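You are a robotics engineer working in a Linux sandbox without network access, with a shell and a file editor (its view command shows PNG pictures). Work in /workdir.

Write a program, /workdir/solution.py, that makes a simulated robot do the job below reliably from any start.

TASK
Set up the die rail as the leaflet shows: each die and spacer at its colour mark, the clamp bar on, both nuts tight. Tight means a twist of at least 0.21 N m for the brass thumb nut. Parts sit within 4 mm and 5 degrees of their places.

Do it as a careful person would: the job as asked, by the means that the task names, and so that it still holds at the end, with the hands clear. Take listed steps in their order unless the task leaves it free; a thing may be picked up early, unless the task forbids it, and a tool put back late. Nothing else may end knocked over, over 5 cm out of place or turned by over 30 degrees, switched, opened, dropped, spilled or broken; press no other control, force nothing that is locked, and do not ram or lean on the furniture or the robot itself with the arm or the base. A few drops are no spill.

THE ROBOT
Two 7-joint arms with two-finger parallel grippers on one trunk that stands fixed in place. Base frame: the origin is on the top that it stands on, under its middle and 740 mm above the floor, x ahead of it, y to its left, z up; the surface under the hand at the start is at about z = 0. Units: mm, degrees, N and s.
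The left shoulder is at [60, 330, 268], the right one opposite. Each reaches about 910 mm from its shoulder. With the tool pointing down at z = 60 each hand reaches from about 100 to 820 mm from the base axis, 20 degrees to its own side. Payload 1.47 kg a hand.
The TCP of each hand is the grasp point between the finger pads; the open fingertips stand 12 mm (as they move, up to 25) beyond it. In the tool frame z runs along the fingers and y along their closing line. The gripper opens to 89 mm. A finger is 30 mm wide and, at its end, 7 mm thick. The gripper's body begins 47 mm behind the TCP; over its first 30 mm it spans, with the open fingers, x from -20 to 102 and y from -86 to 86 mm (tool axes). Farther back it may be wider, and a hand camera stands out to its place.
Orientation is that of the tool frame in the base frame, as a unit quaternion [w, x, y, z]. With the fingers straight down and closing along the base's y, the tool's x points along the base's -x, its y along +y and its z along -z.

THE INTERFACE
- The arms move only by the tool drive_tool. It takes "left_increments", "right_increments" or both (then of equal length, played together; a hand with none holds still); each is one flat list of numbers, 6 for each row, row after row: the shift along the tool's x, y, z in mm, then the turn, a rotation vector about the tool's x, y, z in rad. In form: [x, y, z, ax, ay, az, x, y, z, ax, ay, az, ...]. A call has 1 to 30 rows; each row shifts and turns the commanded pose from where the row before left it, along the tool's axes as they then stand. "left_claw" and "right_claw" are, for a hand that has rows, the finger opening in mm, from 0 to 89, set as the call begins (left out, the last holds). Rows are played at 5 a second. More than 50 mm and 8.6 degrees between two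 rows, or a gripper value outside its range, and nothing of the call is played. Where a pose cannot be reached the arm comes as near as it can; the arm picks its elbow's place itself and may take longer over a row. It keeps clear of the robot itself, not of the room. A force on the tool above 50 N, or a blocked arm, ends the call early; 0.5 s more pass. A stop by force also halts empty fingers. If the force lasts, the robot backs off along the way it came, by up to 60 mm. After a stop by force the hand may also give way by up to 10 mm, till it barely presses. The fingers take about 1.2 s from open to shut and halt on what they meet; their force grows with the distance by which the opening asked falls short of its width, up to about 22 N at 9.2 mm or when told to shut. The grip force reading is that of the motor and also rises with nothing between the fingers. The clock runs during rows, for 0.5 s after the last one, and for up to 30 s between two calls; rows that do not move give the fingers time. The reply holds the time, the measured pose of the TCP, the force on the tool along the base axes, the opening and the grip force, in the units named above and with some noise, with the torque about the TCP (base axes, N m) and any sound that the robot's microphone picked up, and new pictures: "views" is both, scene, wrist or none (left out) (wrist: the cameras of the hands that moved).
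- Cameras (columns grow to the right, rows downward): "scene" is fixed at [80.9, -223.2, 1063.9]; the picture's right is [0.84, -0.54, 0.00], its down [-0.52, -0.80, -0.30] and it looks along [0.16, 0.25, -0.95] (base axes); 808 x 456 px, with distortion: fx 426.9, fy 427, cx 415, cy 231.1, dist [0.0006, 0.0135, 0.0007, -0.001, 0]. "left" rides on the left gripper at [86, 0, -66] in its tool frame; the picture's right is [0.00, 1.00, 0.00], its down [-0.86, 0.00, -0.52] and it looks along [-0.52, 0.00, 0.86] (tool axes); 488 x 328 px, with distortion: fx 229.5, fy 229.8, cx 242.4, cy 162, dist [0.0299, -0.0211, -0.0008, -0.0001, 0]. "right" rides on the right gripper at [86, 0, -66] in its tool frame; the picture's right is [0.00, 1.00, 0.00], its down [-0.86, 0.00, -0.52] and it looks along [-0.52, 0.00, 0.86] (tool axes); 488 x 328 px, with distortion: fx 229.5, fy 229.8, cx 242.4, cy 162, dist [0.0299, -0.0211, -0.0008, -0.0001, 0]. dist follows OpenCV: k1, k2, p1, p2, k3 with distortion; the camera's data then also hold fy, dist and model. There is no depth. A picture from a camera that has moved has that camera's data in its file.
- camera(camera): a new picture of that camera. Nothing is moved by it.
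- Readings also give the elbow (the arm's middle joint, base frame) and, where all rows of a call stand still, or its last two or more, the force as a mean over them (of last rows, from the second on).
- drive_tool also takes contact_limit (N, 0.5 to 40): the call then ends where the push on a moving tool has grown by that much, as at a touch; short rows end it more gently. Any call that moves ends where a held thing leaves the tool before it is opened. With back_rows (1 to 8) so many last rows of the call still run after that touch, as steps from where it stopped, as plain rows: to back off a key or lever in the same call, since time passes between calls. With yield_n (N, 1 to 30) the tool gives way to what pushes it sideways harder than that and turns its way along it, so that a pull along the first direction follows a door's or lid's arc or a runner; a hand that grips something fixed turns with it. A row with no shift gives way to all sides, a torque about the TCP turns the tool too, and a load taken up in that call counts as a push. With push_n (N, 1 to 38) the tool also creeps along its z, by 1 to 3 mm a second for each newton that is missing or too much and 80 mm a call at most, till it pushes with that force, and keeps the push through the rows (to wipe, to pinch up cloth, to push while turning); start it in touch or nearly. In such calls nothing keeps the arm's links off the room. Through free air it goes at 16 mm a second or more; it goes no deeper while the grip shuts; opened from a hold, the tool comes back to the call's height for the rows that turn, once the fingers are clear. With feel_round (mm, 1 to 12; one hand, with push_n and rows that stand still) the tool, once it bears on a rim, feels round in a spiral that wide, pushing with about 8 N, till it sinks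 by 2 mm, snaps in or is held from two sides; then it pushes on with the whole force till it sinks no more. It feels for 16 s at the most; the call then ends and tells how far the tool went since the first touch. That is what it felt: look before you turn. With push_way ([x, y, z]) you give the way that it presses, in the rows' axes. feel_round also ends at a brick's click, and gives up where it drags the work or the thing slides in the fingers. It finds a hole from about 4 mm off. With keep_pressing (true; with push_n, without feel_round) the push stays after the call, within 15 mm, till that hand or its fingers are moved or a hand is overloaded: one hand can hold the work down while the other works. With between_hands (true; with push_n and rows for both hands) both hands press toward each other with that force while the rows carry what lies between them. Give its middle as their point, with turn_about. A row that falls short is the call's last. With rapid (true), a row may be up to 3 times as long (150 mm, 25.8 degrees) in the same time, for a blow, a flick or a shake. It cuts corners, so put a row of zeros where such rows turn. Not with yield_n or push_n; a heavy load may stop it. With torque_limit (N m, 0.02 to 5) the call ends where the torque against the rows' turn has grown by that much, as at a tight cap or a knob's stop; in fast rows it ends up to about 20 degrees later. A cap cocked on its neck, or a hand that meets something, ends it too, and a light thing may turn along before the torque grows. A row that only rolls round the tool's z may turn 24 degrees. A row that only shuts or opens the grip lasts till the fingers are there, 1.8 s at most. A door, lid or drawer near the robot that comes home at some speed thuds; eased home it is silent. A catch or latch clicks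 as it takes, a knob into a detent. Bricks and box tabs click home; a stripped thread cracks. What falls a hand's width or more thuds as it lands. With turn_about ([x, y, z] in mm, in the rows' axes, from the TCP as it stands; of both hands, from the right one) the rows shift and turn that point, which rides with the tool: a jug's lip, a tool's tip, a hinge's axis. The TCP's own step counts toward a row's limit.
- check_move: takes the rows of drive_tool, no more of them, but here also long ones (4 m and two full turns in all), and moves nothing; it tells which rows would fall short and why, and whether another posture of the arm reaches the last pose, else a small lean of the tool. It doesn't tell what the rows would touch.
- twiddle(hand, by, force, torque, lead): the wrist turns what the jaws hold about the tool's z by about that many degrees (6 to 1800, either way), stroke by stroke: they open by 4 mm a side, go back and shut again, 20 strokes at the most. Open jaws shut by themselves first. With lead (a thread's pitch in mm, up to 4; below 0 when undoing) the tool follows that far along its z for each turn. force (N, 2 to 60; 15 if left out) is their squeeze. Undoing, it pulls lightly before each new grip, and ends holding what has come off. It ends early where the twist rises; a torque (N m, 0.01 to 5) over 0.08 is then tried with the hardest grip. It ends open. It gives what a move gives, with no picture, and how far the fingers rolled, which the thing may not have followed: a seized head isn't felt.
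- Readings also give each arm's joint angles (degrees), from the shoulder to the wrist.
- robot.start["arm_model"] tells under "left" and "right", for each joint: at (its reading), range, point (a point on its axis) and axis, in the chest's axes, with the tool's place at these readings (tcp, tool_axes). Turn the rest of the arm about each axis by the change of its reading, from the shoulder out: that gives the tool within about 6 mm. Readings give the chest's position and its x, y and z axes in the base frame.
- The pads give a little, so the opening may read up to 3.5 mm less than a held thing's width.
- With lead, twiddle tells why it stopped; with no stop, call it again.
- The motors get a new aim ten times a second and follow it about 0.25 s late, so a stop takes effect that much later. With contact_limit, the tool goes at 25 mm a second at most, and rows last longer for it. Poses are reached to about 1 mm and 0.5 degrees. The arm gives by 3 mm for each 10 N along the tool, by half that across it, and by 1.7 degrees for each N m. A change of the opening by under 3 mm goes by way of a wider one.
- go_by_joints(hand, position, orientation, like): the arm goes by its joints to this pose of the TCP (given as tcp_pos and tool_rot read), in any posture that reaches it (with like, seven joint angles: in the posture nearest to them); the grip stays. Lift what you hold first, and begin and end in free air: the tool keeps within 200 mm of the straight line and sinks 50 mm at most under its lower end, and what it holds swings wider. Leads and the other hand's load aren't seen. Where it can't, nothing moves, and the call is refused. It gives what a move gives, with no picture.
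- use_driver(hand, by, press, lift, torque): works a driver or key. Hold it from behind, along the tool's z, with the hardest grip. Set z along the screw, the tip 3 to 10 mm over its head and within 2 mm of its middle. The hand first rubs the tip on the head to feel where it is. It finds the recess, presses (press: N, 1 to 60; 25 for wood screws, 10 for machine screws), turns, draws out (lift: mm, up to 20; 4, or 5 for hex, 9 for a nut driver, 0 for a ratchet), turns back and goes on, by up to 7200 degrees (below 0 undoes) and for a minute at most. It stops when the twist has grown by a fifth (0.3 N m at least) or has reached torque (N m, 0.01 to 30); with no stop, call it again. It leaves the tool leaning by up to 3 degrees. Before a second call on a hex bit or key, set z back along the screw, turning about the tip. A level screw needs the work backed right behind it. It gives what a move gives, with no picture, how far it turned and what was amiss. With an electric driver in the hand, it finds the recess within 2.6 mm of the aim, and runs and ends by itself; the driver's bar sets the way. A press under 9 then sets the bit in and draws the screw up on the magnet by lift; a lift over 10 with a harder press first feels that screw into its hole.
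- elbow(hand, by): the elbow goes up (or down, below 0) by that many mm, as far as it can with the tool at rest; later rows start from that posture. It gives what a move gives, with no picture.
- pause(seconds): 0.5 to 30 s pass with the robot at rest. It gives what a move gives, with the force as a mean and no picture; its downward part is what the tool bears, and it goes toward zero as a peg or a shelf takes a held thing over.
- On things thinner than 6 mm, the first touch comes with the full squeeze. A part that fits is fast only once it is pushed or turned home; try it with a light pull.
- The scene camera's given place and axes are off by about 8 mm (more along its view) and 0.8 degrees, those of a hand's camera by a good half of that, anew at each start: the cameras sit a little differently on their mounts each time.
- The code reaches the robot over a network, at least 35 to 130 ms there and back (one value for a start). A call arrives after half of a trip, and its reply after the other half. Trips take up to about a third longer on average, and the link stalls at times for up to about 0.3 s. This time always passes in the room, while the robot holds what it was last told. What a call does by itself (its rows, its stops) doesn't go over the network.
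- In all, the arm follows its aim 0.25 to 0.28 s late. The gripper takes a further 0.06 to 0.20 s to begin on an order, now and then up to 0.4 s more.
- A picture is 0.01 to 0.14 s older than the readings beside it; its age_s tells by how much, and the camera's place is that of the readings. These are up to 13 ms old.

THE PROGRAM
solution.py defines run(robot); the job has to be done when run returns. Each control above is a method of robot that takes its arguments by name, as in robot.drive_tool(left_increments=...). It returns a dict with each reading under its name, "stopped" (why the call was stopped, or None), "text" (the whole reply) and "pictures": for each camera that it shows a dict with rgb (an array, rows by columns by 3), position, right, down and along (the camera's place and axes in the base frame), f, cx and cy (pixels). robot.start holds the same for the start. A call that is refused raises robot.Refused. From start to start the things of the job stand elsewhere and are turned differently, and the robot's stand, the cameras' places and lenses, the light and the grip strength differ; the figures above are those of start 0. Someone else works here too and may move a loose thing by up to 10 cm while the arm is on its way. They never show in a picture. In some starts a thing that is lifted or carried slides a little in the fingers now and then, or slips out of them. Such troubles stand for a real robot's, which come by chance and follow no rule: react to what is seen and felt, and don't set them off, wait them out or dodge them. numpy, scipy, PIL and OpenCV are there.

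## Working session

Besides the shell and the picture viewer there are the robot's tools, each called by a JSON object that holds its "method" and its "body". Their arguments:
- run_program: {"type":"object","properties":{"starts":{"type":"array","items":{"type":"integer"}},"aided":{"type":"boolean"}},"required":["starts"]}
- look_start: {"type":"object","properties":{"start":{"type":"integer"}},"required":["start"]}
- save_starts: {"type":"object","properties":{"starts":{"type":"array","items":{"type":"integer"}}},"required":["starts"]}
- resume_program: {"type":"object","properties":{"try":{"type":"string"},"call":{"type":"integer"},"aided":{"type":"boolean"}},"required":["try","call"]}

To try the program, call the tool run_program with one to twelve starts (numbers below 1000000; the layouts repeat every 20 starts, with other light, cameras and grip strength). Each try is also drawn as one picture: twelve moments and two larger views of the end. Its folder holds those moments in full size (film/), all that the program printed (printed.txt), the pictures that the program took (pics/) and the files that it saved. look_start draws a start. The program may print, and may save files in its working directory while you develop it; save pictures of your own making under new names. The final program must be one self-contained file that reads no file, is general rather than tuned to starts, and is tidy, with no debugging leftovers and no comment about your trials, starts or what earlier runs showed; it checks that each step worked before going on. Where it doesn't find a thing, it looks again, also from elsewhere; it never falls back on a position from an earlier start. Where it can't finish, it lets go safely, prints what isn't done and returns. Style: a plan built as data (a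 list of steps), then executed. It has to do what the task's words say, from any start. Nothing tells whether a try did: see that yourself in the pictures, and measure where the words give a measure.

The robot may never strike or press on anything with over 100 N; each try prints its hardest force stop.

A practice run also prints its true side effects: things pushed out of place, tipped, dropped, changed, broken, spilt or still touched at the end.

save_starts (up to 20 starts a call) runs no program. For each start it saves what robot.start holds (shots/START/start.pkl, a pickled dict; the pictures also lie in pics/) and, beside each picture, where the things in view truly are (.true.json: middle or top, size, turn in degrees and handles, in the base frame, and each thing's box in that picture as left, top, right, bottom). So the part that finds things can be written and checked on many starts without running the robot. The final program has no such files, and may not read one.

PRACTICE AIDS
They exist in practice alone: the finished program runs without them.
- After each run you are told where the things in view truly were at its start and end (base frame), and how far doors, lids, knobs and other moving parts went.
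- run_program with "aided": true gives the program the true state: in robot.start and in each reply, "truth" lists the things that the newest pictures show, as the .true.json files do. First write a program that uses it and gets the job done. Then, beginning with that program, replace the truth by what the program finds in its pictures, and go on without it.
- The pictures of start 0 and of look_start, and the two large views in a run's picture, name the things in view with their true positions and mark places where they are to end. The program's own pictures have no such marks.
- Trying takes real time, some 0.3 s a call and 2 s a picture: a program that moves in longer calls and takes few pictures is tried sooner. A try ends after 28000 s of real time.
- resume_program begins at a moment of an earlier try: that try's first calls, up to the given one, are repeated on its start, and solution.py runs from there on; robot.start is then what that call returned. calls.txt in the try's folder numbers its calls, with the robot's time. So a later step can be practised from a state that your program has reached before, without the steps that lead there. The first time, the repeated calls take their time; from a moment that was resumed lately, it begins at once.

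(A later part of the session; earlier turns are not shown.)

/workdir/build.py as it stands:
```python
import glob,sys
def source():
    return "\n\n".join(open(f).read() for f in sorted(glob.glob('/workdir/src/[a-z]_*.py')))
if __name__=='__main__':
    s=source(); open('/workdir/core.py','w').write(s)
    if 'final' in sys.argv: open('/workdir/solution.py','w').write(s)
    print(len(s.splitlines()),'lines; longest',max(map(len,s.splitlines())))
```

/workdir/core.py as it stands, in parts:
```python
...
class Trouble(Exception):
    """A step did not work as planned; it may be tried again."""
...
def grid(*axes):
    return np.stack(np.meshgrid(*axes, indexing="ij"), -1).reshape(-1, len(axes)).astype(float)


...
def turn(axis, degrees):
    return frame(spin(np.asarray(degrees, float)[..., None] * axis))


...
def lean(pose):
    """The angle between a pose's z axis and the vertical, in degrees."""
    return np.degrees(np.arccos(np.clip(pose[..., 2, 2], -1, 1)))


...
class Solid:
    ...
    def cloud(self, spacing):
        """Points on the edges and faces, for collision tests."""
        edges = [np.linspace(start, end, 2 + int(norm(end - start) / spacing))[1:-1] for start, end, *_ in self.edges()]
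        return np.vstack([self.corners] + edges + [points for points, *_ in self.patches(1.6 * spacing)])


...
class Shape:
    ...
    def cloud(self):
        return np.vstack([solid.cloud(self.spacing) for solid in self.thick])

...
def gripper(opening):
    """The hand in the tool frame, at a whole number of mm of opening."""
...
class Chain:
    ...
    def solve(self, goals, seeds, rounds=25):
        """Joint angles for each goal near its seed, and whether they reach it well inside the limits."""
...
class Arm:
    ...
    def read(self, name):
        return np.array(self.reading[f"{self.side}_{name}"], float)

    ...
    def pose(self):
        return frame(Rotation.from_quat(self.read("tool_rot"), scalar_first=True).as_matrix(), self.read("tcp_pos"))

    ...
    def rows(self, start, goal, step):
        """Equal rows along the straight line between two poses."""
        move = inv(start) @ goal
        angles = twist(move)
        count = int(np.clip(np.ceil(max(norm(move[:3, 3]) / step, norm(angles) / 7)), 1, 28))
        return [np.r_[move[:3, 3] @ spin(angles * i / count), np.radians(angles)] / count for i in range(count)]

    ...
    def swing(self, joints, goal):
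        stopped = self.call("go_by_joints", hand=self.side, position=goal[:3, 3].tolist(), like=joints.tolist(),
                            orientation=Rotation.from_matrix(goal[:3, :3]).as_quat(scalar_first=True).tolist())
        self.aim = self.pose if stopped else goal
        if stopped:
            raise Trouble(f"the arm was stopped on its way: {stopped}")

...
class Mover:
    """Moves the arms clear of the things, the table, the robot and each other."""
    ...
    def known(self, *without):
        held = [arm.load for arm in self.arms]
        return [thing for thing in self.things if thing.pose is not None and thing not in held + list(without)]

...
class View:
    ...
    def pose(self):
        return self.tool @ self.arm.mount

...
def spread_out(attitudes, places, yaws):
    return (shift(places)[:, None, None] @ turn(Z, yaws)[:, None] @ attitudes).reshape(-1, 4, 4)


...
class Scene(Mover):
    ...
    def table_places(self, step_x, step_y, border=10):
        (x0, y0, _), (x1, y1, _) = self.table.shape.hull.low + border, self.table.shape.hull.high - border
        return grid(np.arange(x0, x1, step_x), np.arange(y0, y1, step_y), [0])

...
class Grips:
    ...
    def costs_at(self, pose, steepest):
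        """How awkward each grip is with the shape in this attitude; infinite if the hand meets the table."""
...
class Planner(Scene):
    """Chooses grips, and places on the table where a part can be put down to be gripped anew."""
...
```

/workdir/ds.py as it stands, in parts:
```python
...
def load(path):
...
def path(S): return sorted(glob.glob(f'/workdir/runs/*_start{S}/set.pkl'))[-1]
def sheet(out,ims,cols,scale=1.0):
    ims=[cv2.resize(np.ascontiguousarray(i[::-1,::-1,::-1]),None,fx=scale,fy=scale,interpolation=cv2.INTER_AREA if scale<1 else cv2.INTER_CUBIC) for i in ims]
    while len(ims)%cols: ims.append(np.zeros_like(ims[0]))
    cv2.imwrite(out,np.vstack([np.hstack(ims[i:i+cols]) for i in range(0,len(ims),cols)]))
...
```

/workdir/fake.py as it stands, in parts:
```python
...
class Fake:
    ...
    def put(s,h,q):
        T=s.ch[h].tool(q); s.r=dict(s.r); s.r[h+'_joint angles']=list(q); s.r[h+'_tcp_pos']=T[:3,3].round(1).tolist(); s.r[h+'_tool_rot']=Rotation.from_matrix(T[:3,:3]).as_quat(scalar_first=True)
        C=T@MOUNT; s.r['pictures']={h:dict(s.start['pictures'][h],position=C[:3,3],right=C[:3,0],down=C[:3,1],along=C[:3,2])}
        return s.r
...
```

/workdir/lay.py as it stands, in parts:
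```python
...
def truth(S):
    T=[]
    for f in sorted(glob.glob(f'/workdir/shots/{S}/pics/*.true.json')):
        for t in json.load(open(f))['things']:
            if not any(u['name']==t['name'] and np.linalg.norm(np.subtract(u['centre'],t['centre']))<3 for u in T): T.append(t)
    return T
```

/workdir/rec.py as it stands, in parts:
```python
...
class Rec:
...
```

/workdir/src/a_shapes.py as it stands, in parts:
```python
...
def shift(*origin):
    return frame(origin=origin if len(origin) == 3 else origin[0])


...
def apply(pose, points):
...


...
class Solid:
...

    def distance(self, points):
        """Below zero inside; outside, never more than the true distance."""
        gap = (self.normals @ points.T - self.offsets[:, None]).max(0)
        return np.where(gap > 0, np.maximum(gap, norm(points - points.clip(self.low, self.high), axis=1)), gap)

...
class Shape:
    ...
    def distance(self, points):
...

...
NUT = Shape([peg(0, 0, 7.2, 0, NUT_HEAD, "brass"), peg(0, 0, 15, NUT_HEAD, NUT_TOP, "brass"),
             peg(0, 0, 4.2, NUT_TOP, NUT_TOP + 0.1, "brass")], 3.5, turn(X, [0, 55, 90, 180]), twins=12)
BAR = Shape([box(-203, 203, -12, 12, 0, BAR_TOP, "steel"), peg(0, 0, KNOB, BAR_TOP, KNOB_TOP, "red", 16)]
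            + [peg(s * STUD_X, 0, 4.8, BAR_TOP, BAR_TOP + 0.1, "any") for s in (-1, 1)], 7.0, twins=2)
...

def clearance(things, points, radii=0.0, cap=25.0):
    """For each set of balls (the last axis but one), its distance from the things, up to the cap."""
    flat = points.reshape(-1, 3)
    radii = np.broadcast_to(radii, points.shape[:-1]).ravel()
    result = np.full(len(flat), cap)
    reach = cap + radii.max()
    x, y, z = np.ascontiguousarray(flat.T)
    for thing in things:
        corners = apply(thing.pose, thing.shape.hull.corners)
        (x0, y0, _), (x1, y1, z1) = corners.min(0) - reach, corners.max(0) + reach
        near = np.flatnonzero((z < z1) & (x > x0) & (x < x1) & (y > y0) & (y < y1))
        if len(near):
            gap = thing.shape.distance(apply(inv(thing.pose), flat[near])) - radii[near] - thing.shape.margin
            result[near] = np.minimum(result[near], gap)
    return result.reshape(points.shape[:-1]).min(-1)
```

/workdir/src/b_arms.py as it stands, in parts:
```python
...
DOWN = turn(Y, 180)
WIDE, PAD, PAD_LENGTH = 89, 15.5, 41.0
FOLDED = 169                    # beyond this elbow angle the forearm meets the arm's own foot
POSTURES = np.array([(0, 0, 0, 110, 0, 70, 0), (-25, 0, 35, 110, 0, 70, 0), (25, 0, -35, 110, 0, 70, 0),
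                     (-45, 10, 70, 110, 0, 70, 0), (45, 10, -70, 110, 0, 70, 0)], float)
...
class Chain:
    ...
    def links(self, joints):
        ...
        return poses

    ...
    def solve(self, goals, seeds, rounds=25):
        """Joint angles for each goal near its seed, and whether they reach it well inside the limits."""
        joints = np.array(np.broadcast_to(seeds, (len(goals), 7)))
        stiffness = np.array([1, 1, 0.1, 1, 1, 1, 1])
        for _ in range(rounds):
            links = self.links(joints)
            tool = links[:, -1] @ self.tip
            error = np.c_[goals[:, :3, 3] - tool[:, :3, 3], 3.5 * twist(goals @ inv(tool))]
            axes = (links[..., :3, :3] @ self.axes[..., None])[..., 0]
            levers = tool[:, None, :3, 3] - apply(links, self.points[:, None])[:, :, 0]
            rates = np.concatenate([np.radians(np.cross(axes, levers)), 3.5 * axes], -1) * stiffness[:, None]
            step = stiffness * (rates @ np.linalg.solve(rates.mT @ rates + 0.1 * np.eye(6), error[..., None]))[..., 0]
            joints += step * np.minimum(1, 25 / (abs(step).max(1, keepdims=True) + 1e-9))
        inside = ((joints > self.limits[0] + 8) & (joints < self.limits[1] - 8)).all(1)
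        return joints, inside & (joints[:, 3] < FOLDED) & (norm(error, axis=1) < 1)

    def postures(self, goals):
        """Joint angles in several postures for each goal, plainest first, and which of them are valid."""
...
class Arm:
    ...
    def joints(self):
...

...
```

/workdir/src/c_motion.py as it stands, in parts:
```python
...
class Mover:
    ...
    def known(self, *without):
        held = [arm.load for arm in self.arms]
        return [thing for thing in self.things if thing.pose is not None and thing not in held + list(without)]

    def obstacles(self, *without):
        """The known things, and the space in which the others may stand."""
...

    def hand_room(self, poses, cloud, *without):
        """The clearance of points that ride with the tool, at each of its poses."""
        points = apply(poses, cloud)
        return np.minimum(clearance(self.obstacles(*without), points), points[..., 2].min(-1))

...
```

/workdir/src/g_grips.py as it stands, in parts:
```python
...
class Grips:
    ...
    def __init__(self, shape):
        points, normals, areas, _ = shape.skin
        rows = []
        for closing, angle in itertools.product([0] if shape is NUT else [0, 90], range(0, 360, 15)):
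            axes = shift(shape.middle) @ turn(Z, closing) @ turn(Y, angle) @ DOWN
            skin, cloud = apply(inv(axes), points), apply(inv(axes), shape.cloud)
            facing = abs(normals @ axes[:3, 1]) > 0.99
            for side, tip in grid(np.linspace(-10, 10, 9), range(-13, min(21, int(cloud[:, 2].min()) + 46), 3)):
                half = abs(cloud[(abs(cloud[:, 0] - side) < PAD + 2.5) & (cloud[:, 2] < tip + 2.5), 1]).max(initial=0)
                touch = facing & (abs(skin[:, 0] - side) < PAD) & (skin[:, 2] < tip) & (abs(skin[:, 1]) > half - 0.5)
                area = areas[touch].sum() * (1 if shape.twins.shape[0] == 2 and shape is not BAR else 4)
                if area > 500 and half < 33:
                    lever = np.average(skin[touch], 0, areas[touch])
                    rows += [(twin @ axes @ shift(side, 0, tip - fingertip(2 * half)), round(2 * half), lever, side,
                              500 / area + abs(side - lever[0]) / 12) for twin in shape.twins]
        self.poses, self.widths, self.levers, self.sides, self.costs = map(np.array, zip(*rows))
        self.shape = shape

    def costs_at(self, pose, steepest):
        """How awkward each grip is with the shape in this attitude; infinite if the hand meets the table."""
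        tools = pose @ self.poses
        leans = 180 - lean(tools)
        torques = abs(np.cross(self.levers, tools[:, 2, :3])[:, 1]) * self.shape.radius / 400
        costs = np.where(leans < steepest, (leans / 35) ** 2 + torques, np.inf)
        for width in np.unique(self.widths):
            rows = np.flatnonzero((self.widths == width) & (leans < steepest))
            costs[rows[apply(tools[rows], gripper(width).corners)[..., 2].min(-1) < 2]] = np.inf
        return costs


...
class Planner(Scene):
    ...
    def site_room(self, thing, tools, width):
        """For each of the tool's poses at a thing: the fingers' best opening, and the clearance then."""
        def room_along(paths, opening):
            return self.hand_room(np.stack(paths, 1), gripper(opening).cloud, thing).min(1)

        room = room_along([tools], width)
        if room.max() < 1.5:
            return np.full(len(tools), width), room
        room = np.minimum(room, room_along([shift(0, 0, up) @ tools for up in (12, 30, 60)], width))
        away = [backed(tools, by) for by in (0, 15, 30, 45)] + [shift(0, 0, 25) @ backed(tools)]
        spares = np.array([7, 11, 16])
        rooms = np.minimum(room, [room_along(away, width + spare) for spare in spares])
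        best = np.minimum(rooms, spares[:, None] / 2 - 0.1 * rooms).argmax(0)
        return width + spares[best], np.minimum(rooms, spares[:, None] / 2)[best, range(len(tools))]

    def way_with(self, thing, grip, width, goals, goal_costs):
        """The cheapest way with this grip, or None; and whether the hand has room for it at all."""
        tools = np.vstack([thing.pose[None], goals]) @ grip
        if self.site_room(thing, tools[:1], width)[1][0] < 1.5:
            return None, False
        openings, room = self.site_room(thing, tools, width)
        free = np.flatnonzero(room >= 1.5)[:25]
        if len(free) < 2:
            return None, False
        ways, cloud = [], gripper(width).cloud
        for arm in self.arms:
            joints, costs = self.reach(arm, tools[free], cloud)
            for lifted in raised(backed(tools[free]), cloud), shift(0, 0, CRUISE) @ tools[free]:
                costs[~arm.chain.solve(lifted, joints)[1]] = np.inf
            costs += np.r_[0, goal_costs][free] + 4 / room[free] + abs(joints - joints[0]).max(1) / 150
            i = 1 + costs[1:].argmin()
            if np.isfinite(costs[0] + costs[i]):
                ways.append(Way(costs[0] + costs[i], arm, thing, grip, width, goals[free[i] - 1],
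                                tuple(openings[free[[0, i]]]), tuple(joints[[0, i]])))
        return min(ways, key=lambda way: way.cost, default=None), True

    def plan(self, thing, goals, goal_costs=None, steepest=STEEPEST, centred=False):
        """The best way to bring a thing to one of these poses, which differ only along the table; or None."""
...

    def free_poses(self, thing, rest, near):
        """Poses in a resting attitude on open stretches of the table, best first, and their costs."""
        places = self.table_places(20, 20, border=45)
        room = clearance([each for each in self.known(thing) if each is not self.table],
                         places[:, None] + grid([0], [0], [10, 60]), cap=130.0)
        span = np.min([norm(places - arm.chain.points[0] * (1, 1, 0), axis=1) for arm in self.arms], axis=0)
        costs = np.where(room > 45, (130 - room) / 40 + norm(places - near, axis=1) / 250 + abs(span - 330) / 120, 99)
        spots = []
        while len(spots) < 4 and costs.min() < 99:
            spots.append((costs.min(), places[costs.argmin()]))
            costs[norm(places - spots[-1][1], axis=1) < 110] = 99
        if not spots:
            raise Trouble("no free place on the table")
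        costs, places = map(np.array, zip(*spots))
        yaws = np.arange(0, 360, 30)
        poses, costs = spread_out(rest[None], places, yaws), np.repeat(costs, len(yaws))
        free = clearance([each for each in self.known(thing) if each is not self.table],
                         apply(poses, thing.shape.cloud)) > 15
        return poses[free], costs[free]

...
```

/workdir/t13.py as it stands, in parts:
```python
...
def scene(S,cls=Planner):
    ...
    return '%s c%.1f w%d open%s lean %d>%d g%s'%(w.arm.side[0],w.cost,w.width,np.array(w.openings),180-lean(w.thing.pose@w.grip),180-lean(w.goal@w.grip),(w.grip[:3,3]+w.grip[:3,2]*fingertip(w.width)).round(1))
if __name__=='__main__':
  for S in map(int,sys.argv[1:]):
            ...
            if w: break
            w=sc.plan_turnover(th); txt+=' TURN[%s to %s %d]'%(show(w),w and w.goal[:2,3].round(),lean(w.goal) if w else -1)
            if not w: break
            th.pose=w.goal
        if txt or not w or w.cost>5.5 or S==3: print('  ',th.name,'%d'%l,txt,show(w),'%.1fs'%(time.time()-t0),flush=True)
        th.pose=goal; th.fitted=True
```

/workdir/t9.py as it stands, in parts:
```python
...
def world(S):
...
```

```bash
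cd /workdir && pkill -f t13.py; python3 - <<'E'
p='src/a_shapes.py'; s=open(p).read()
a=s.index('def clearance')
s=s[:a]+'''def clearance(things, points, radii=0.0, cap=25.0):
    """For each set of balls (the last axis but one), its distance from the things, up to the cap."""
    flat = points.reshape(-1, 3)
    radii = np.broadcast_to(radii, points.shape[:-1]).ravel()
    result = np.full(len(flat), cap)
    x, y, z = np.ascontiguousarray(flat.T)
    for thing in things:
        reach = cap + radii.max() + thing.shape.margin
        corners = apply(thing.pose, thing.shape.hull.corners)
        (x0, y0, _), (x1, y1, z1) = corners.min(0) - reach, corners.max(0) + reach
        near = np.flatnonzero((z < z1) & (x > x0) & (x < x1) & (y > y0) & (y < y1))
        if len(near):
            gap = thing.shape.distance(apply(inv(thing.pose), flat[near]), reach) - radii[near] - thing.shape.margin
            result[near] = np.minimum(result[near], gap)
    return result.reshape(points.shape[:-1]).min(-1)
'''
s=s.replace('''    def distance(self, points):
        return np.min([solid.distance(points) for solid in self.thick], axis=0)
''','''    def distance(self, points, cap=25.0):
        low, high = points.min(0) - cap, points.max(0) + cap
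        near = [solid for solid in self.thick if (solid.low < high).all() and (solid.high > low).all()]
        return np.min([np.full(len(points), cap)] + [solid.distance(points) for solid in near], axis=0)
''')
open(p,'w').write(s)
p='src/c_motion.py'; s=open(p).read()
s=s.replace('''    def hand_room(self, poses, cloud, *without):''','''    def hand_room(self, poses, cloud, *without, cap=25.0):''')
s=s.replace("clearance(self.obstacles(*without), points)","clearance(self.obstacles(*without), points, cap=cap)")
s=s.replace("if thing.pose is not None and thing not in held + list(without)]","if thing.pose is not None and thing not in held + list(without)]")
open(p,'w').write(s)
p='src/g_grips.py'; s=open(p).read()
s=s.replace('''                area = areas[touch].sum() * (1 if shape.twins.shape[0] == 2 and shape is not BAR else 4)
                if area > 500 and half < 33:''','''                area = areas[touch].sum() * (4 if shape in (NUT, BAR) else 1)
                if area > 260 and half < 33:''')
s=s.replace("(leans / 35) ** 2 + torques","3 * (leans / steepest) ** 2 + torques")
s=s.replace("gripper(opening).cloud, thing).min(1)","gripper(opening).cloud, thing, cap=8.0).min(1)")
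s=s.replace('''        room = room_along([tools], width)
        if room.max() < 1.5:
            return np.full(len(tools), width), room
        room = np.minimum(room, room_along([shift(0, 0, up) @ tools for up in (12, 30, 60)], width))
''','''        room = room_along([shift(0, 0, up) @ tools for up in (0, 12, 30, 60)], width)
''')
s=s.replace('''        if self.site_room(thing, tools[:1], width)[1][0] < 1.5:
            return None, False
        openings, room = self.site_room(thing, tools, width)
        free = np.flatnonzero(room >= 1.5)[:25]
        if len(free) < 2:
            return None, False
''','''        for sites in tools[:1], tools[1:13]:
            if min(self.hand_room(sites, gripper(opening).cloud, thing, cap=2.0).max()
                   for opening in (width + 7, width)) < 1.5:
                return None, False
        openings, room = self.site_room(thing, tools, width)
        free = np.flatnonzero(room >= 1.5)[:25]
        if len(free) < 2 or room[0] < 1.5:
            return None, False
''')
open(p,'w').write(s)
E
python3 build.py; export OMP_NUM_THREADS=1 OPENBLAS_NUM_THREADS=1;  timeout 400 python3 -m cProfile -o tmp/prof t13.py 3 9 ; python3 - <<'E'
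import pstats; p=pstats.Stats('/workdir/tmp/prof'); p.sort_stats('cumtime').print_stats(22)
E
```

```text
1388 lines; longest 120
start 3
   blue die 0  l c3.1 w24 open[40 40] lean 0>0 g[-0.  0. 24.] 4.5s
   white die 0  l c4.8 w24 open[40 31] lean 0>0 g[-5.  0. 24.] 8.6s
   spacer 0  l c7.0 w24 open[40 35] lean 15>15 g[-4.2  0.  26.1] 12.3s
   red die 0  r c2.2 w24 open[40 40] lean 0>0 g[-0.  0. 24.] 4.4s
   green die 59  r c8.4 w24 open[35 40] lean 59>0 g[-7.5  0.  33. ] 5.7s
   spacer 33  r c5.1 w24 open[40 31] lean 33>0 g[-2.5  0.  24. ] 3.3s
   yellow die 0  r c4.4 w24 open[40 31] lean 0>0 g[-2.5  0.  24. ] 6.1s
   purple die 0  l c2.7 w24 open[40 35] lean 0>0 g[ 0.  0. 24.] 5.0s
   clamp bar 0  l c4.0 w17 open[33 24] lean 0>0 g[ 0.   5.  10.5] 4.2s
   thumb nut 3  r c2.7 w29 open[45 45] lean 3>0 g[0.  0.  9.1] 6.0s
   thumb nut 2  l c2.6 w29 open[45 45] lean 2>0 g[-0.  -0.   9.1] 4.4s
start 9
   blue die 0  r c8.9 w24 open[40 40] lean 14>15 g[ 3.   0.  34.1] 4.3s
   green die 0  r c6.7 w24 open[40 31] lean 0>0 g[ 0.  0. 24.] 10.6s
   spacer 0  TURN[r c2.7 w24 open[40 40] lean 0>0 g[ 0. -0. 24.] to [ 300. -630.] 0] TURN[r c2.4 w24 open[40 40] lean 0>0 g[ 0. -0. 24.] to [ 300. -630.] 0] TURN[r c2.4 w24 open[40 40] lean 0>0 g[ 0. -0. 24.] to [ 300. -630.] 0] r c2.4 w24 open[40 40] lean 0>0 g[ 0. -0. 24.] 43.8s
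   yellow die 0  r c8.5 w24 open[40 35] lean 15>15 g[-7.8  0.  26. ] 9.2s
Mon Dec 21 20:17:29 2026    /workdir/tmp/prof

         33275790 function calls (33259395 primitive calls) in 161.340 seconds

   Ordered by: cumulative time
   List reduced from 2656 to 22 due to restriction <22>

   ncalls  tottime  percall  cumtime  percall filename:lineno(function)
    519/1    0.014    0.000  161.346  161.346 {built-in method builtins.exec}
        1    0.006    0.006  161.346  161.346 t13.py:1(<module>)
       27    5.834    0.216  157.960    5.850 /workdir/core.py:1340(plan)
     6709    0.383    0.000  132.205    0.020 /workdir/core.py:1317(way_with)
    26050    0.445    0.000   76.184    0.003 /workdir/core.py:530(hand_room)
    26716   23.767    0.001   72.297    0.003 /workdir/core.py:299(clearance)
    30432    0.150    0.000   70.669    0.002 {built-in method builtins.min}
    37995    0.317    0.000   70.503    0.002 /workdir/core.py:1321(<genexpr>)
     1448    6.519    0.005   48.037    0.033 /workdir/core.py:386(solve)
      360    0.062    0.000   26.657    0.074 /workdir/core.py:554(reach)
      364    0.054    0.000   22.010    0.060 /workdir/core.py:402(postures)
  2512167   21.130    0.000   21.130    0.000 {method 'reduce' of 'numpy.ufunc' objects}
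    29524    3.694    0.000   17.469    0.001 /workdir/core.py:373(links)
   536833   14.101    0.000   17.156    0.000 /workdir/core.py:62(apply)
        3    0.000    0.000   17.155    5.718 /workdir/core.py:1380(plan_turnover)
    30887    2.027    0.000   14.502    0.000 /workdir/core.py:170(distance)
        9    4.606    0.512   13.784    1.532 /workdir/core.py:1243(__init__)
  1094556    1.562    0.000   13.234    0.000 {method 'max' of 'numpy.ndarray' objects}
    30434    3.137    0.000   12.595    0.000 /workdir/core.py:46(spin)
    28192    3.953    0.000   10.595    0.000 /workdir/core.py:57(twist)
```

```bash
cd /workdir && python3 - <<'E'
p='src/b_arms.py'; s=open(p).read()
s=s.replace('''            axes = (links[..., :3, :3] @ self.axes[..., None])[..., 0]
''','''            if abs(error).max() < 0.05:
                break
            axes = (links[..., :3, :3] @ self.axes[..., None])[..., 0]
''')
open(p,'w').write(s)
E
python3 build.py; cat > t14.py <<'E'
from t13 import *
sc=Planner(fake.Fake(0)); sc.things=sc.things[:1]; arm=sc.arms[1]
for a in sc.arms: a.reading=a.robot.put(a.side,a.rest_joints)
for z in (50,140):
  print('z',z)
  for r in (140,160,180,200,220,240,280,500,600,650,700,750):
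    row=[]
    for az in (0,30,60):
        p=np.array([60+r*np.cos(np.radians(az)),-330+r*np.sin(np.radians(az)),z]); g=shift(p)@turn(Z,[90,-90])@DOWN
        j,c=sc.reach(arm,g,gripper(30).cloud); J,V=arm.chain.postures(g)
        row.append('%s j4 %s v%s'%(c.round(1),J[:,0,3].round(),V.sum(1)))
    print(r,*row,sep=' | ')
E
python3 t14.py
```

```text
1390 lines; longest 120
z 50
140 | [inf inf] j4 [-165. -165.] v[0 0] | [inf inf] j4 [-165. -165.] v[0 0] | [inf inf] j4 [-165. -165.] v[0 0]
160 | [inf inf] j4 [-170. -170.] v[0 0] | [inf inf] j4 [-170. -170.] v[0 0] | [inf inf] j4 [-170. -170.] v[0 0]
180 | [inf inf] j4 [-174. -174.] v[0 0] | [inf inf] j4 [-174. -174.] v[0 0] | [inf inf] j4 [-174. -174.] v[0 0]
200 | [inf inf] j4 [-178. -178.] v[0 0] | [inf inf] j4 [-178. -178.] v[0 0] | [inf inf] j4 [-178. -178.] v[0 0]
220 | [inf inf] j4 [179. 179.] v[0 0] | [inf inf] j4 [179. 179.] v[0 0] | [inf inf] j4 [178. 179.] v[0 0]
240 | [inf inf] j4 [175. 175.] v[0 0] | [inf inf] j4 [175. 175.] v[0 0] | [inf inf] j4 [175. 175.] v[0 0]
280 | [1.2 1.2] j4 [167. 167.] v[5 5] | [1.3 1.2] j4 [167. 167.] v[5 5] | [1.9 1.3] j4 [167. 167.] v[4 5]
500 | [0.3 0.3] j4 [122. 122.] v[5 5] | [0.4 0.3] j4 [122. 122.] v[5 5] | [1.  0.4] j4 [122. 122.] v[4 5]
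600 | [0.3 0.3] j4 [95. 95.] v[5 5] | [0.4 0.3] j4 [95. 95.] v[5 5] | [1.  0.4] j4 [95. 95.] v[3 5]
650 | [0.3 0.3] j4 [78. 78.] v[5 5] | [0.4 0.3] j4 [78. 78.] v[5 5] | [1.  0.4] j4 [78. 78.] v[4 5]
700 | [0.3 0.3] j4 [54. 54.] v[5 5] | [0.4 0.3] j4 [54. 54.] v[5 5] | [1.  0.4] j4 [54. 54.] v[4 5]
750 | [inf inf] j4 [35. 35.] v[0 0] | [inf inf] j4 [35. 35.] v[0 0] | [inf inf] j4 [35. 35.] v[0 0]
z 140
140 | [inf inf] j4 [-179. -179.] v[0 0] | [inf inf] j4 [-179. -179.] v[0 0] | [inf inf] j4 [-179. -179.] v[0 0]
160 | [inf inf] j4 [179. 179.] v[0 0] | [inf inf] j4 [179. 179.] v[0 0] | [inf inf] j4 [179. 179.] v[0 0]
180 | [inf inf] j4 [176. 176.] v[0 0] | [inf inf] j4 [176. 176.] v[0 0] | [inf inf] j4 [176. 176.] v[0 0]
200 | [3.  2.7] j4 [174. 174.] v[2 2] | [2.5 2.6] j4 [174. 174.] v[1 2] | [2.6 2.5] j4 [174. 174.] v[2 2]
220 | [2.7 2.4] j4 [171. 171.] v[2 2] | [2.2 2.3] j4 [171. 171.] v[1 2] | [2.3 2.2] j4 [171. 171.] v[2 2]
240 | [1.3 1.2] j4 [168. 168.] v[5 5] | [1.4 1.3] j4 [168. 168.] v[4 5] | [2.  1.4] j4 [168. 168.] v[4 5]
280 | [0.5 0.4] j4 [161. 161.] v[5 5] | [0.6 0.5] j4 [161. 161.] v[4 5] | [1.2 0.6] j4 [161. 161.] v[4 5]
500 | [0.3 0.3] j4 [118. 118.] v[5 5] | [0.4 0.3] j4 [118. 118.] v[5 5] | [1.  0.4] j4 [118. 118.] v[4 5]
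600 | [0.3 0.3] j4 [91. 91.] v[5 5] | [0.4 0.3] j4 [91. 91.] v[5 5] | [1.  0.4] j4 [91. 91.] v[4 5]
650 | [0.3 0.3] j4 [74. 74.] v[5 5] | [0.4 0.3] j4 [74. 74.] v[5 5] | [1.  0.4] j4 [74. 74.] v[4 5]
700 | [0.3 0.3] j4 [47. 47.] v[5 5] | [0.4 0.3] j4 [47. 47.] v[5 5] | [1.  0.4] j4 [46. 47.] v[4 5]
750 | [inf inf] j4 [40. 40.] v[0 0] | [inf inf] j4 [40. 40.] v[0 0] | [inf inf] j4 [40. 40.] v[0 0]
```

```bash
cd /workdir && cat > t14.py <<'E'
from t13 import *
for S in SETS: print(S,pickle.load(open(f'tmp/cal{S}.pkl','rb'))[0][:2,3],end='; ')
sc=Planner(fake.Fake(11)); arm=sc.arms[1]; print(); print(arm.chain.limits, arm.chain.points, arm.chain.axes,sep='\n')
import json; d=json.load(open(glob.glob('shots/11/pics/*scene*.true.json')[0])); print({k:v for k,v in d.items() if k!='things'})
print([(t['name'],t['centre']) for t in lay.truth(11)])
E
python3 t14.py; grep -h REFUSED runs/*/log.txt | cut -c1-400 | head
```

```text
3 [324.91  89.56]; 4 [ 324.73 -109.86]; 7 [324.89 -10.39]; 9 [ 274.58 -160.04]; 12 [324.71  89.91]; 13 [324.85 -10.01]; 14 [274.65  39.91]; 16 [324.5   89.86]; 18 [324.57  90.02]; 19 [274.52  39.59]; 
[[-175. -116. -175.   -3. -175.  -95. -175.]
 [ 175.  118.  175.  181.  175.  178.  175.]]
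[[  59.9  -330.1   268.  ]
 [  59.9  -330.1   268.  ]
 [  59.94 -330.14  561.01]
 [ 112.43 -330.04  561.02]
 [  34.99 -330.15  903.52]
 [  34.99 -330.15  903.52]
 [ -40.98 -330.11 1000.52]]
[[ 0.  0.  1.]
 [ 0.  1.  0.]
 [ 0. -0.  1.]
 [ 0.  1.  0.]
 [ 0. -0.  1.]
 [ 0.  1.  0.]
 [-0. -0.  1.]]
{'time_s': 0.0}
REFUSED right [534.51966157 130.          78.54237036] [  38.   74.    4.   23.    9.   98. -140.] it found no way there; nothing moved
   REFUSED go_by_joints right position=[-6.8, -194.9, 279.6] it found no way there; nothing moved [ 33. -90.  33. 146.  28. 121. -73.]
   REFUSED go_by_joints right position=[55.8, -192.3, 119.6] it found no way there; nothing moved [  26. -105.   56.  172.   52.  116.  -41.]
   REFUSED go_by_joints left position=[174.7, 226.8, 119.5] it found no way there; nothing moved [ -31. -105.   56.  171.   57.  119.   -6.]
   REFUSED go_by_joints left position=[133.2, 192.6, 167.2] it found no way there; nothing moved [  15.  -91.   34.  172.   37.   98. -102.]
   REFUSED go_by_joints right position=[175.0, -242.4, 119.5] it found no way there; nothing moved [ -14. -101.   58.  173.   50.  107.  -81.]
   REFUSED go_by_joints right position=[181.3, -245.6, 119.5] it found no way there; nothing moved [-20. -99.  58. 172.  51. 107. -70.]
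   REFUSED go_by_joints right position=[94.0, -185.2, 167.1] it found no way there; nothing moved [  27.  -95.   34.  173.   37.  102. -104.]
   REFUSED go_by_joints left position=[105.3, 191.4, 119.6] it found no way there; nothing moved [   1. -106.   56.  172.   55.  119.  -19.]
   REFUSED go_by_joints left position=[101.4, 185.5, 119.6] it found no way there; nothing moved [   7. -101.   56.  171.   54.  114.  -28.]Traceback (most recent call last):
  File "/workdir/t14.py", line 5, in <module>
    print([(t['name'],t['centre']) for t in lay.truth(11)])
                                            ^^^
NameError: name 'lay' is not defined. Did you mean: 'Way'?
```

{"method": "look_start", "body": {"start": 11}}

```text
t: 0.0
left_tcp_pos: [462.7, -3.6, 350.5]
left_tool_rot: [0.0, 0.0, 1.0, 0.0]
left_ft_force: [-0.6, 0.9, -0.6]
left_torque: [0.01, -0.02, 0.02]
left_grip_width: 88.8
left_grip_force: 0.0
left_joint angles: [25.4, 9.6, 16.1, 85.5, -2.7, 85.3, -138.5]
left_elbow: [141.6, 275.1, 549.0]
right_tcp_pos: [330.2, -374.2, 359.9]
right_tool_rot: [0.0, 0.0, 1.0, 0.0]
right_ft_force: [0.3, 0.2, -0.1]
right_torque: [0.0, 0.01, 0.03]
right_grip_width: 88.8
right_grip_force: 0.1
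right_joint angles: [-54.0, -46.6, 26.6, 128.0, 19.1, 95.1, 146.7]
right_elbow: [-28.2, -170.1, 503.3]
chest position: [-0.1, -0.1, 268.0]
chest axes: [[1.0, 0.0, 0.0], [0.0, 1.0, 0.0], [0.0, 0.0, 1.0]]
pictures: runs/008_start11/pics/000_scene.png, runs/008_start11/pics/000_right.png, runs/008_start11/pics/000_left.png
```

View /workdir/runs/008_start11/pics/000_scene.png

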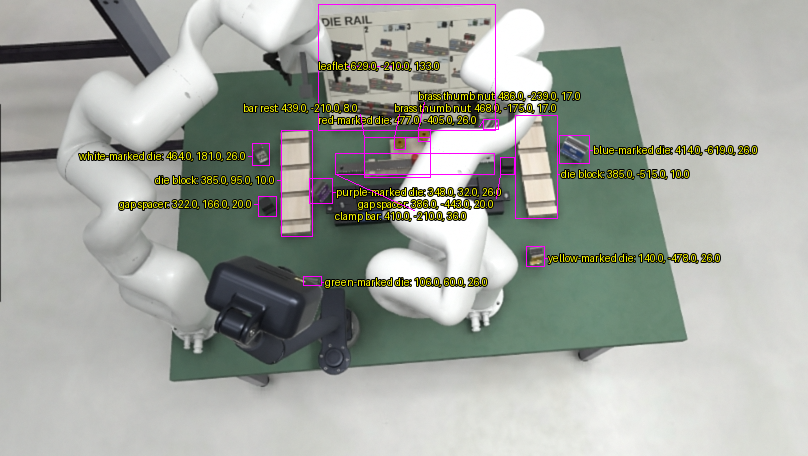

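```bash
cd /workdir && cat > solution.py <<'E'
import sys; sys.path.insert(0,'/workdir')
from core import *
import rec
def run(robot):
    r=rec.Rec(robot); m=Mover(r); arm=m.arms[1]
    g=shift(380,-397,200)@turn(Z,-90)@DOWN
    j,c=m.reach(arm,g[None],arm.cloud()); arm.swing(j[0],g)
    for rad in (280,250,230,210,190,170):
        for z in (40,75,150):
            goal=shift(60+np.sqrt(rad**2-67**2),-397,z)@turn(Z,-90)@DOWN
            t=robot.check_move(right_increments=np.ravel(arm.rows(arm.pose,goal,40)).tolist())['text']
            r.p(rad,z,arm.chain.solve(goal[None],arm.joints)[0].round(),t[:330])
    for rad in (250,230,210,190):
        goal=shift(60+np.sqrt(rad**2-67**2),-397,130)@turn(Z,-90)@DOWN
        j=arm.chain.solve(goal[None],j)[0]; r.p(rad,j.round())
        try: arm.swing(j[0],goal); r.p(arm.joints)
        except Trouble as e: r.p(e)
E
```

```text
(no output)
```

{"method": "run_program", "body": {"starts": [11]}}

```text
start 11: the program ran to its end; ended at 12 s after 23 calls; force stops 0; side effects: none; picture: runs/009_start11/film.png
truly, at the start (base frame, mm): green-marked die middle [106.0, 60.0, 26.0], turned 75.0 degrees; gap spacer middle [322.0, 166.0, 20.0], turned -62.0 degrees; purple-marked die middle [348.0, 32.0, 26.0], turned -38.0 degrees; white-marked die middle [464.0, 181.0, 26.0], turned 116.0 degrees; yellow-marked die middle [140.0, -478.0, 26.0], turned -85.0 degrees; blue-marked die middle [414.0, -619.0, 26.0], turned -127.0 degrees; gap spacer middle [386.0, -443.0, 20.0], turned 86.0 degrees; red-marked die middle [477.0, -405.0, 26.0], turned 145.0 degrees; clamp bar middle [410.0, -210.0, 36.0], turned -90.0 degrees; brass thumb nut middle [468.0, -175.0, 17.0], turned -90.0 degrees;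 brass thumb nut middle [486.0, -239.0, 17.0], turned -55.0 degrees; die block middle [385.0, 95.0, 10.0], turned -90.0 degrees; leaflet middle [629.0, -210.0, 133.0], turned -90.0 degrees; die block middle [385.0, -515.0, 10.0], turned -90.0 degrees; bar rest middle [439.0, -210.0, 8.0], turned -90.0 degrees
truly, at the end (base frame, mm): green-marked die middle [106.0, 60.0, 26.0], turned 75.0 degrees; gap spacer middle [322.0, 166.0, 20.0], turned -62.0 degrees; purple-marked die middle [348.0, 32.0, 26.0], turned -38.0 degrees; white-marked die middle [464.0, 181.0, 26.0], turned 116.0 degrees; yellow-marked die middle [140.0, -478.0, 26.0], turned -85.0 degrees; blue-marked die middle [414.0, -619.0, 26.0], turned -127.0 degrees; gap spacer middle [386.0, -443.0, 20.0], turned 86.0 degrees; red-marked die middle [477.0, -405.0, 26.0], turned 145.0 degrees; clamp bar middle [410.0, -210.0, 36.0], turned -90.0 degrees; brass thumb nut middle [468.0, -175.0, 17.0], turned -90.0 degrees; brass thumb nut middle [486.0, -239.0, 17.0], turned -55.0 degrees; die block middle [385.0, -515.0, 10.0], turned -90.0 degrees; bar rest middle [439.0, -210.0, 8.0], turned -90.0 degrees; die block middle [385.0, 95.0, 10.0], turned -90.0 degrees; leaflet middle [629.0, -210.0, 133.0], turned -90.0 degrees
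```

```bash
cd /workdir && cat runs/009*/log.txt | cut -c1-420
```

```text
  1 t6 [0.1+3.9] go_by r position=[380.0, -397.0, 200.0] -> [379.6, -397.3, 200.3] F[-0.3, -0.1, -0.4] w88.8 g0.0 2.0  
280 40 [[ -12.  -12.   -2.  167.   -1.   25. -103.]] every row is in reach
280 75 [[ -12.  -20.   -2.  166.   -1.   34. -103.]] every row is in reach
280 150 [[ -12.  -33.   -2.  160.   -2.   53. -103.]] every row is in reach
250 40 [[ -14.  -19.   -2.  173.   -2.   26. -104.]] every row is in reach
250 75 [[ -14.  -28.   -2.  172.   -2.   36. -104.]] every row is in reach
250 150 [[ -13.  -41.   -2.  165.   -2.   56. -104.]] every row is in reach
230 40 [[ -15.  -24.   -2.  177.   -2.   27. -106.]] every row is in reach
230 75 [[ -15.  -34.   -2.  175.   -2.   39. -105.]] every row is in reach
230 150 [[ -15.  -47.   -2.  168.   -2.   59. -105.]] every row is in reach
210 40 [[ -17.  -30.   -2.  181.   -2.   29. -107.]] every row is in reach
210 75 [[ -17.  -41.   -2.  179.   -2.   42. -107.]] every row is in reach
210 150 [[ -16.  -54.   -2.  171.   -2.   63. -107.]] every row is in reach
190 40 [[ -19.  -38.   -2.  185.   -3.   33. -109.]] every row is in reach
190 75 [[ -19.  -50.   -2.  183.   -3.   47. -109.]] every row is in reach
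190 150 [[ -18.  -62.   -2.  174.   -2.   68. -109.]] every row is in reach
170 40 [[ -22.  -48.   -2.  189.   -3.   39. -112.]] right hand would fall short: row 6 (row 6: the arm would meet the robot's body; short by 17.0 mm and 0.0 degrees; another posture of the arm reaches the last pose)
170 75 [[ -22.  -61.   -2.  186.   -3.   55. -112.]] every row is in reach
170 150 [[ -21.  -70.   -2.  176.   -2.   74. -111.]] every row is in reach
250 [[ -15.  -39.   -0.  167.   -0.   51. -105.]]
  2 t9 [5.9+1.0] go_by r position=[300.9, -397.0, 130.0] -> [301.0, -397.4, 130.0] F[0.6, -0.4, 0.6] w88.8 g0.0 1.0  
[ -16.1  -38.7    0.4  167.2    0.5   51.5 -106.2]
230 [[ -17.  -45.   -0.  170.   -0.   55. -107.]]
  3 t10 [0.0+0.8] go_by r position=[280.0, -397.0, 130.0] -> [280.0, -397.2, 129.7] F[0.0, 0.9, 0.4] w88.8 g0.0 0.0  
[ -16.6  -44.9   -0.5  170.5   -0.3   54.5 -107. ]
210 [[ -18.  -52.   -0.  173.   -0.   58. -108.]]
  4 t10 [0.0+0.7] go_by r position=[259.0, -397.0, 130.0] -> [258.9, -397.0, 129.8] F[0.8, 0.8, 0.0] w88.8 g0.1 1.0  
[ -17.5  -52.    -1.5  173.5   -1.3   58.5 -108. ]
190 [[ -20.  -60.   -0.  176.   -0.   63. -110.]]
  5 t12 [0.0+0.7] go_by r position=[237.8, -397.0, 130.0] -> [237.3, -397.5, 130.0] F[-0.3, 0.3, 0.1] w88.8 g0.0 0.0  
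[ -20.5  -59.9   -0.5  176.4   -0.4   63.5 -110.7]
```

```bash
cd /workdir && python3 - <<'E'
p='src/b_arms.py'; s=open(p).read()
s=s.replace('''FOLDED = 169                    # beyond this elbow angle the forearm meets the arm's own foot
''','''JOINT_MARGINS = np.array([8, 8, 8, 3, 8, 8, 8])
''')
s=s.replace('''        inside = ((joints > self.limits[0] + 8) & (joints < self.limits[1] - 8)).all(1)
        return joints, inside & (joints[:, 3] < FOLDED) & (norm(error, axis=1) < 1)
''','''        inside = ((joints > self.limits[0] + JOINT_MARGINS) & (joints < self.limits[1] - JOINT_MARGINS)).all(1)
        folded_onto_foot = (joints[:, 3] > 169) & (joints[:, 1] < -75)
        return joints, inside & ~folded_onto_foot & (norm(error, axis=1) < 1)
''')
open(p,'w').write(s)
p='src/g_grips.py'; s=open(p).read()
a=s.index('    def free_poses')
s=s[:a]+'''    def free_poses(self, thing, rest, arms):
        """Poses in a resting attitude on open stretches of the table in easy reach of these arms, and their costs."""
        others = self.known(thing, self.table)
        places = self.table_places(20, 20, border=45)
        room = clearance(others, places[:, None] + grid([0], [0], [10, 60]), cap=130.0)
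        costs = (130 - room) / 40 + norm(places - thing.middle, axis=1) / 300
        for arm in arms:
            costs += ((norm((places - arm.chain.points[0])[:, :2], axis=1) - 430) / 150) ** 2
        spots = []
        while len(spots) < 4 and (room > 40).any():
            best = np.where(room > 40, costs, np.inf).argmin()
            spots.append(best)
            room[norm(places - places[best], axis=1) < 110] = 0
        yaws = np.arange(0, 360, 30)
        poses, costs = spread_out(rest[None], places[spots], yaws), np.repeat(costs[spots], len(yaws))
        free = clearance(others, apply(poses, thing.shape.cloud)) > 15 if spots else []
        if not np.any(free):
            raise Trouble("no free place on the table")
        return poses[free], costs[free]

    def handiest(self, point):
        """The arm that works most easily at a point."""
        return min(self.arms, key=lambda arm: abs(norm((point - arm.chain.points[0])[:2]) - 465))

    def plan_turnover(self, thing, goal):
        """A way to put a part on the open table, nearer to upright or within reach of the arm that serves its goal."""
        taker, server = self.handiest(thing.middle), self.handiest(goal[:3, 3])
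        for rest in sorted(thing.shape.rests, key=lean):
            if lean(rest) > max(1, lean(thing.pose) - 15):
                break
            way = self.plan(thing, *self.free_poses(thing, rest, [taker] if lean(thing.pose) > 20 else {taker, server}))
            if way:
                return way
        raise Trouble(f"no grip on the {thing.name}")
'''
s=s.replace("for sites in tools[:1], tools[1:13]:","for sites in tools[:1], tools[1::1 + len(goals) // 16]:")
s=s.replace("free = np.flatnonzero(room >= 1.5)[:25]","free = np.flatnonzero(room >= 1.5)")
open(p,'w').write(s)
p='t13.py'; s=open(p).read()
s=s.replace("w=sc.plan_turnover(th);","w=tryturn(sc,th,goal);").replace("if __name__","""def tryturn(sc,th,goal):
    try: return sc.plan_turnover(th,goal)
    except Trouble: return None
if __name__""").replace(" or S==3","").replace("w.cost>5.5","w.cost>6")
open(p,'w').write(s)
E
python3 build.py; export OMP_NUM_THREADS=1 OPENBLAS_NUM_THREADS=1
(timeout 550 python3 t13.py 3 4 7 9 12 > tmp/a.txt 2>&1 &  timeout 550 python3 t13.py 19 13 14 16 18 > tmp/b.txt 2>&1; wait); cat tmp/a.txt tmp/b.txt
```

```text
1396 lines; longest 120
start 3
   green die 59  l c8.3 w24 open[35 40] lean 59>0 g[-7.5  0.  33. ] 3.8s
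start 4
   white die 89  TURN[l c9.3 w24 open[35 40] lean 44>45 g[-3.2  0.  32.7] to [500. 360.] 0] l c4.6 w24 open[40 31] lean 0>0 g[-5.  0. 24.] 10.7s
   red die 101  TURN[r c7.9 w50 open[57 66] lean 11>56 g[-0. -5. 26.] to [ 408. -593.] 33] r c3.4 w24 open[40 40] lean 33>0 g[-0.  0. 24.] 5.1s
   yellow die 0  l c6.9 w24 open[40 35] lean 15>15 g[ 7.8  0.  26. ] 5.9s
start 7
   blue die 92  TURN[l c10.0 w60 open[71 67] lean 47>45 g[-0.  -4.2 14.7] to [150. -60.] 0] l c2.7 w24 open[40 40] lean 0>0 g[ 0.  0. 24.] 5.0s
   spacer 90  TURN[NONE to None -1] NONE 14.7s
start 9
   blue die 0  r c7.4 w24 open[40 40] lean 14>15 g[ 3.   0.  34.1] 2.9s
   yellow die 0  r c7.4 w24 open[40 31] lean 0>0 g[-2.5  0.  24. ] 4.8s
start 12
   spacer 0  l c10.2 w24 open[40 35] lean 14>15 g[ 4.2 -0.  26.1] 3.9s
   purple die 34  TURN[l c4.9 w40 open[56 56] lean 4>30 g[-0.  -7.  13.9] to [410. 560.] 0] l c2.7 w24 open[40 35] lean 0>0 g[-0.  0. 24.] 9.7s
start 19
   spacer 89  TURN[NONE to None -1] NONE 2.4s
   green die 0  TURN[r c3.5 w35 open[51 51] lean 14>15 g[ 0.   6.  13.1] to [ 80. 150.] 0] r c4.1 w24 open[40 31] lean 0>0 g[-0.  0. 21.] 30.4s
start 13
   red die 102  TURN[r c9.4 w50 open[61 66] lean 57>45 g[-0.  -2.1 16.8] to [ 510. -480.] 0] r c2.3 w24 open[40 40] lean 0>0 g[-0.  0. 24.] 5.2s
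   yellow die 0  l c7.3 w24 open[35 35] lean 15>15 g[-7.   0.  28.9] 8.0s
   thumb nut 59  TURN[r c7.7 w29 open[45 40] lean 14>45 g[ 0.  -2.8 15.3] to [ 130. -140.] 0] l c4.2 w29 open[36 45] lean 0>0 g[0.  0.  3.1] 5.7s
start 14
   spacer 32  l c9.9 w24 open[31 40] lean 35>15 g[ 9.8 -0.  27.7] 4.8s
   green die 0  l c8.8 w24 open[40 31] lean 14>15 g[ 0.6  0.  33.4] 6.8s
   yellow die 0  l c8.0 w24 open[35 31] lean 15>15 g[ 2.6 -0.  35.7] 5.7s
   purple die 33  l c8.7 w24 open[40 31] lean 36>15 g[ 3.8  0.  31.2] 2.6s
start 16
   green die 0  r c7.1 w24 open[40 31] lean 15>15 g[ 0.6  0.  33.4] 3.6s
   thumb nut 57  TURN[r c8.1 w29 open[45 40] lean 14>45 g[ 1.4 -2.4 15.3] to [ 130. -140.] 0] l c3.5 w29 open[36 45] lean 0>0 g[-0.   0.   3.1] 4.2s
start 18
   red die 102  TURN[l c10.1 w50 open[61 61] lean 42>59 g[-0.  -4.4 17.7] to [ 480. -420.] 0] r c2.4 w24 open[40 40] lean 0>0 g[-0.  0. 24.] 2.6s
   yellow die 0  l c6.4 w24 open[40 35] lean 14>15 g[-7.8  0.  26. ] 3.2s
```

```bash
cd /workdir && cat > t14.py <<'E'
from t13 import *
ims=[]
for S in (7,19):
    views,truth,known=world(S); t=[t for t in truth if t['tilt']==90][0]; print(t)
    ims+=[cv2.resize(v.rgb,None,fx=1.5,fy=1.5) for v in views if isinstance(v.tag,dict) and v.tag['tilt']==90]
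    sc=scene(S); th=min(sc.small,key=lambda u:norm(u.middle-t['centre'])); G=grips_of(th.shape)
    for rest in th.shape.rests[:3]:
        c=G.costs+G.costs_at(th.pose,62)+G.costs_at(rest,62); ok=np.flatnonzero(np.isfinite(c))
        rooms=np.array([sc.site_room(th,(th.pose@G.poses[i])[None],G.widths[i])[1][0] for i in ok])
        print(S,lean(rest),len(ok),np.sort(rooms)[::-1][:5])
    c=G.costs+G.costs_at(th.pose,62); ok=np.flatnonzero(np.isfinite(c)); rooms=np.array([sc.site_room(th,(th.pose@G.poses[i])[None],G.widths[i])[1][0] for i in ok]); print(len(ok),(rooms>1.5).sum(),np.unique((180-lean(th.pose@G.poses[ok[rooms>1.5]])).round()))
sheet('view/a.png',ims,2)
E
python3 t14.py
```

```text
{'name': 'gap spacer', 'centre': [262.0, 239.0, 15.0], 'size': [30.0, 40.0, 40.0], 'yaw': -96.0, 'tilt': 90, 'foot_top_z': [0.0, 30.0]}
7 0.0 37 [ 3.03 -0.19 -1.55 -1.55 -1.79]
7 33.69999999999897 33 [-1.55 -1.55 -1.79 -1.84 -2.04]
7 109.99999999999854 0 []
291 188 [ 0. 15. 30. 45.]
{'name': 'gap spacer', 'centre': [220.0, 275.0, 15.0], 'size': [30.0, 40.0, 40.0], 'yaw': 87.0, 'tilt': 90, 'foot_top_z': [0.0, 30.0]}
19 0.0 40 [-1.5  -2.04 -2.61 -3.14 -3.23]
19 33.69999999999897 36 [-1.5  -2.61 -3.14 -3.23 -3.26]
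19 109.99999999999854 0 []
300 169 [ 0. 15. 30. 45. 60.]
```

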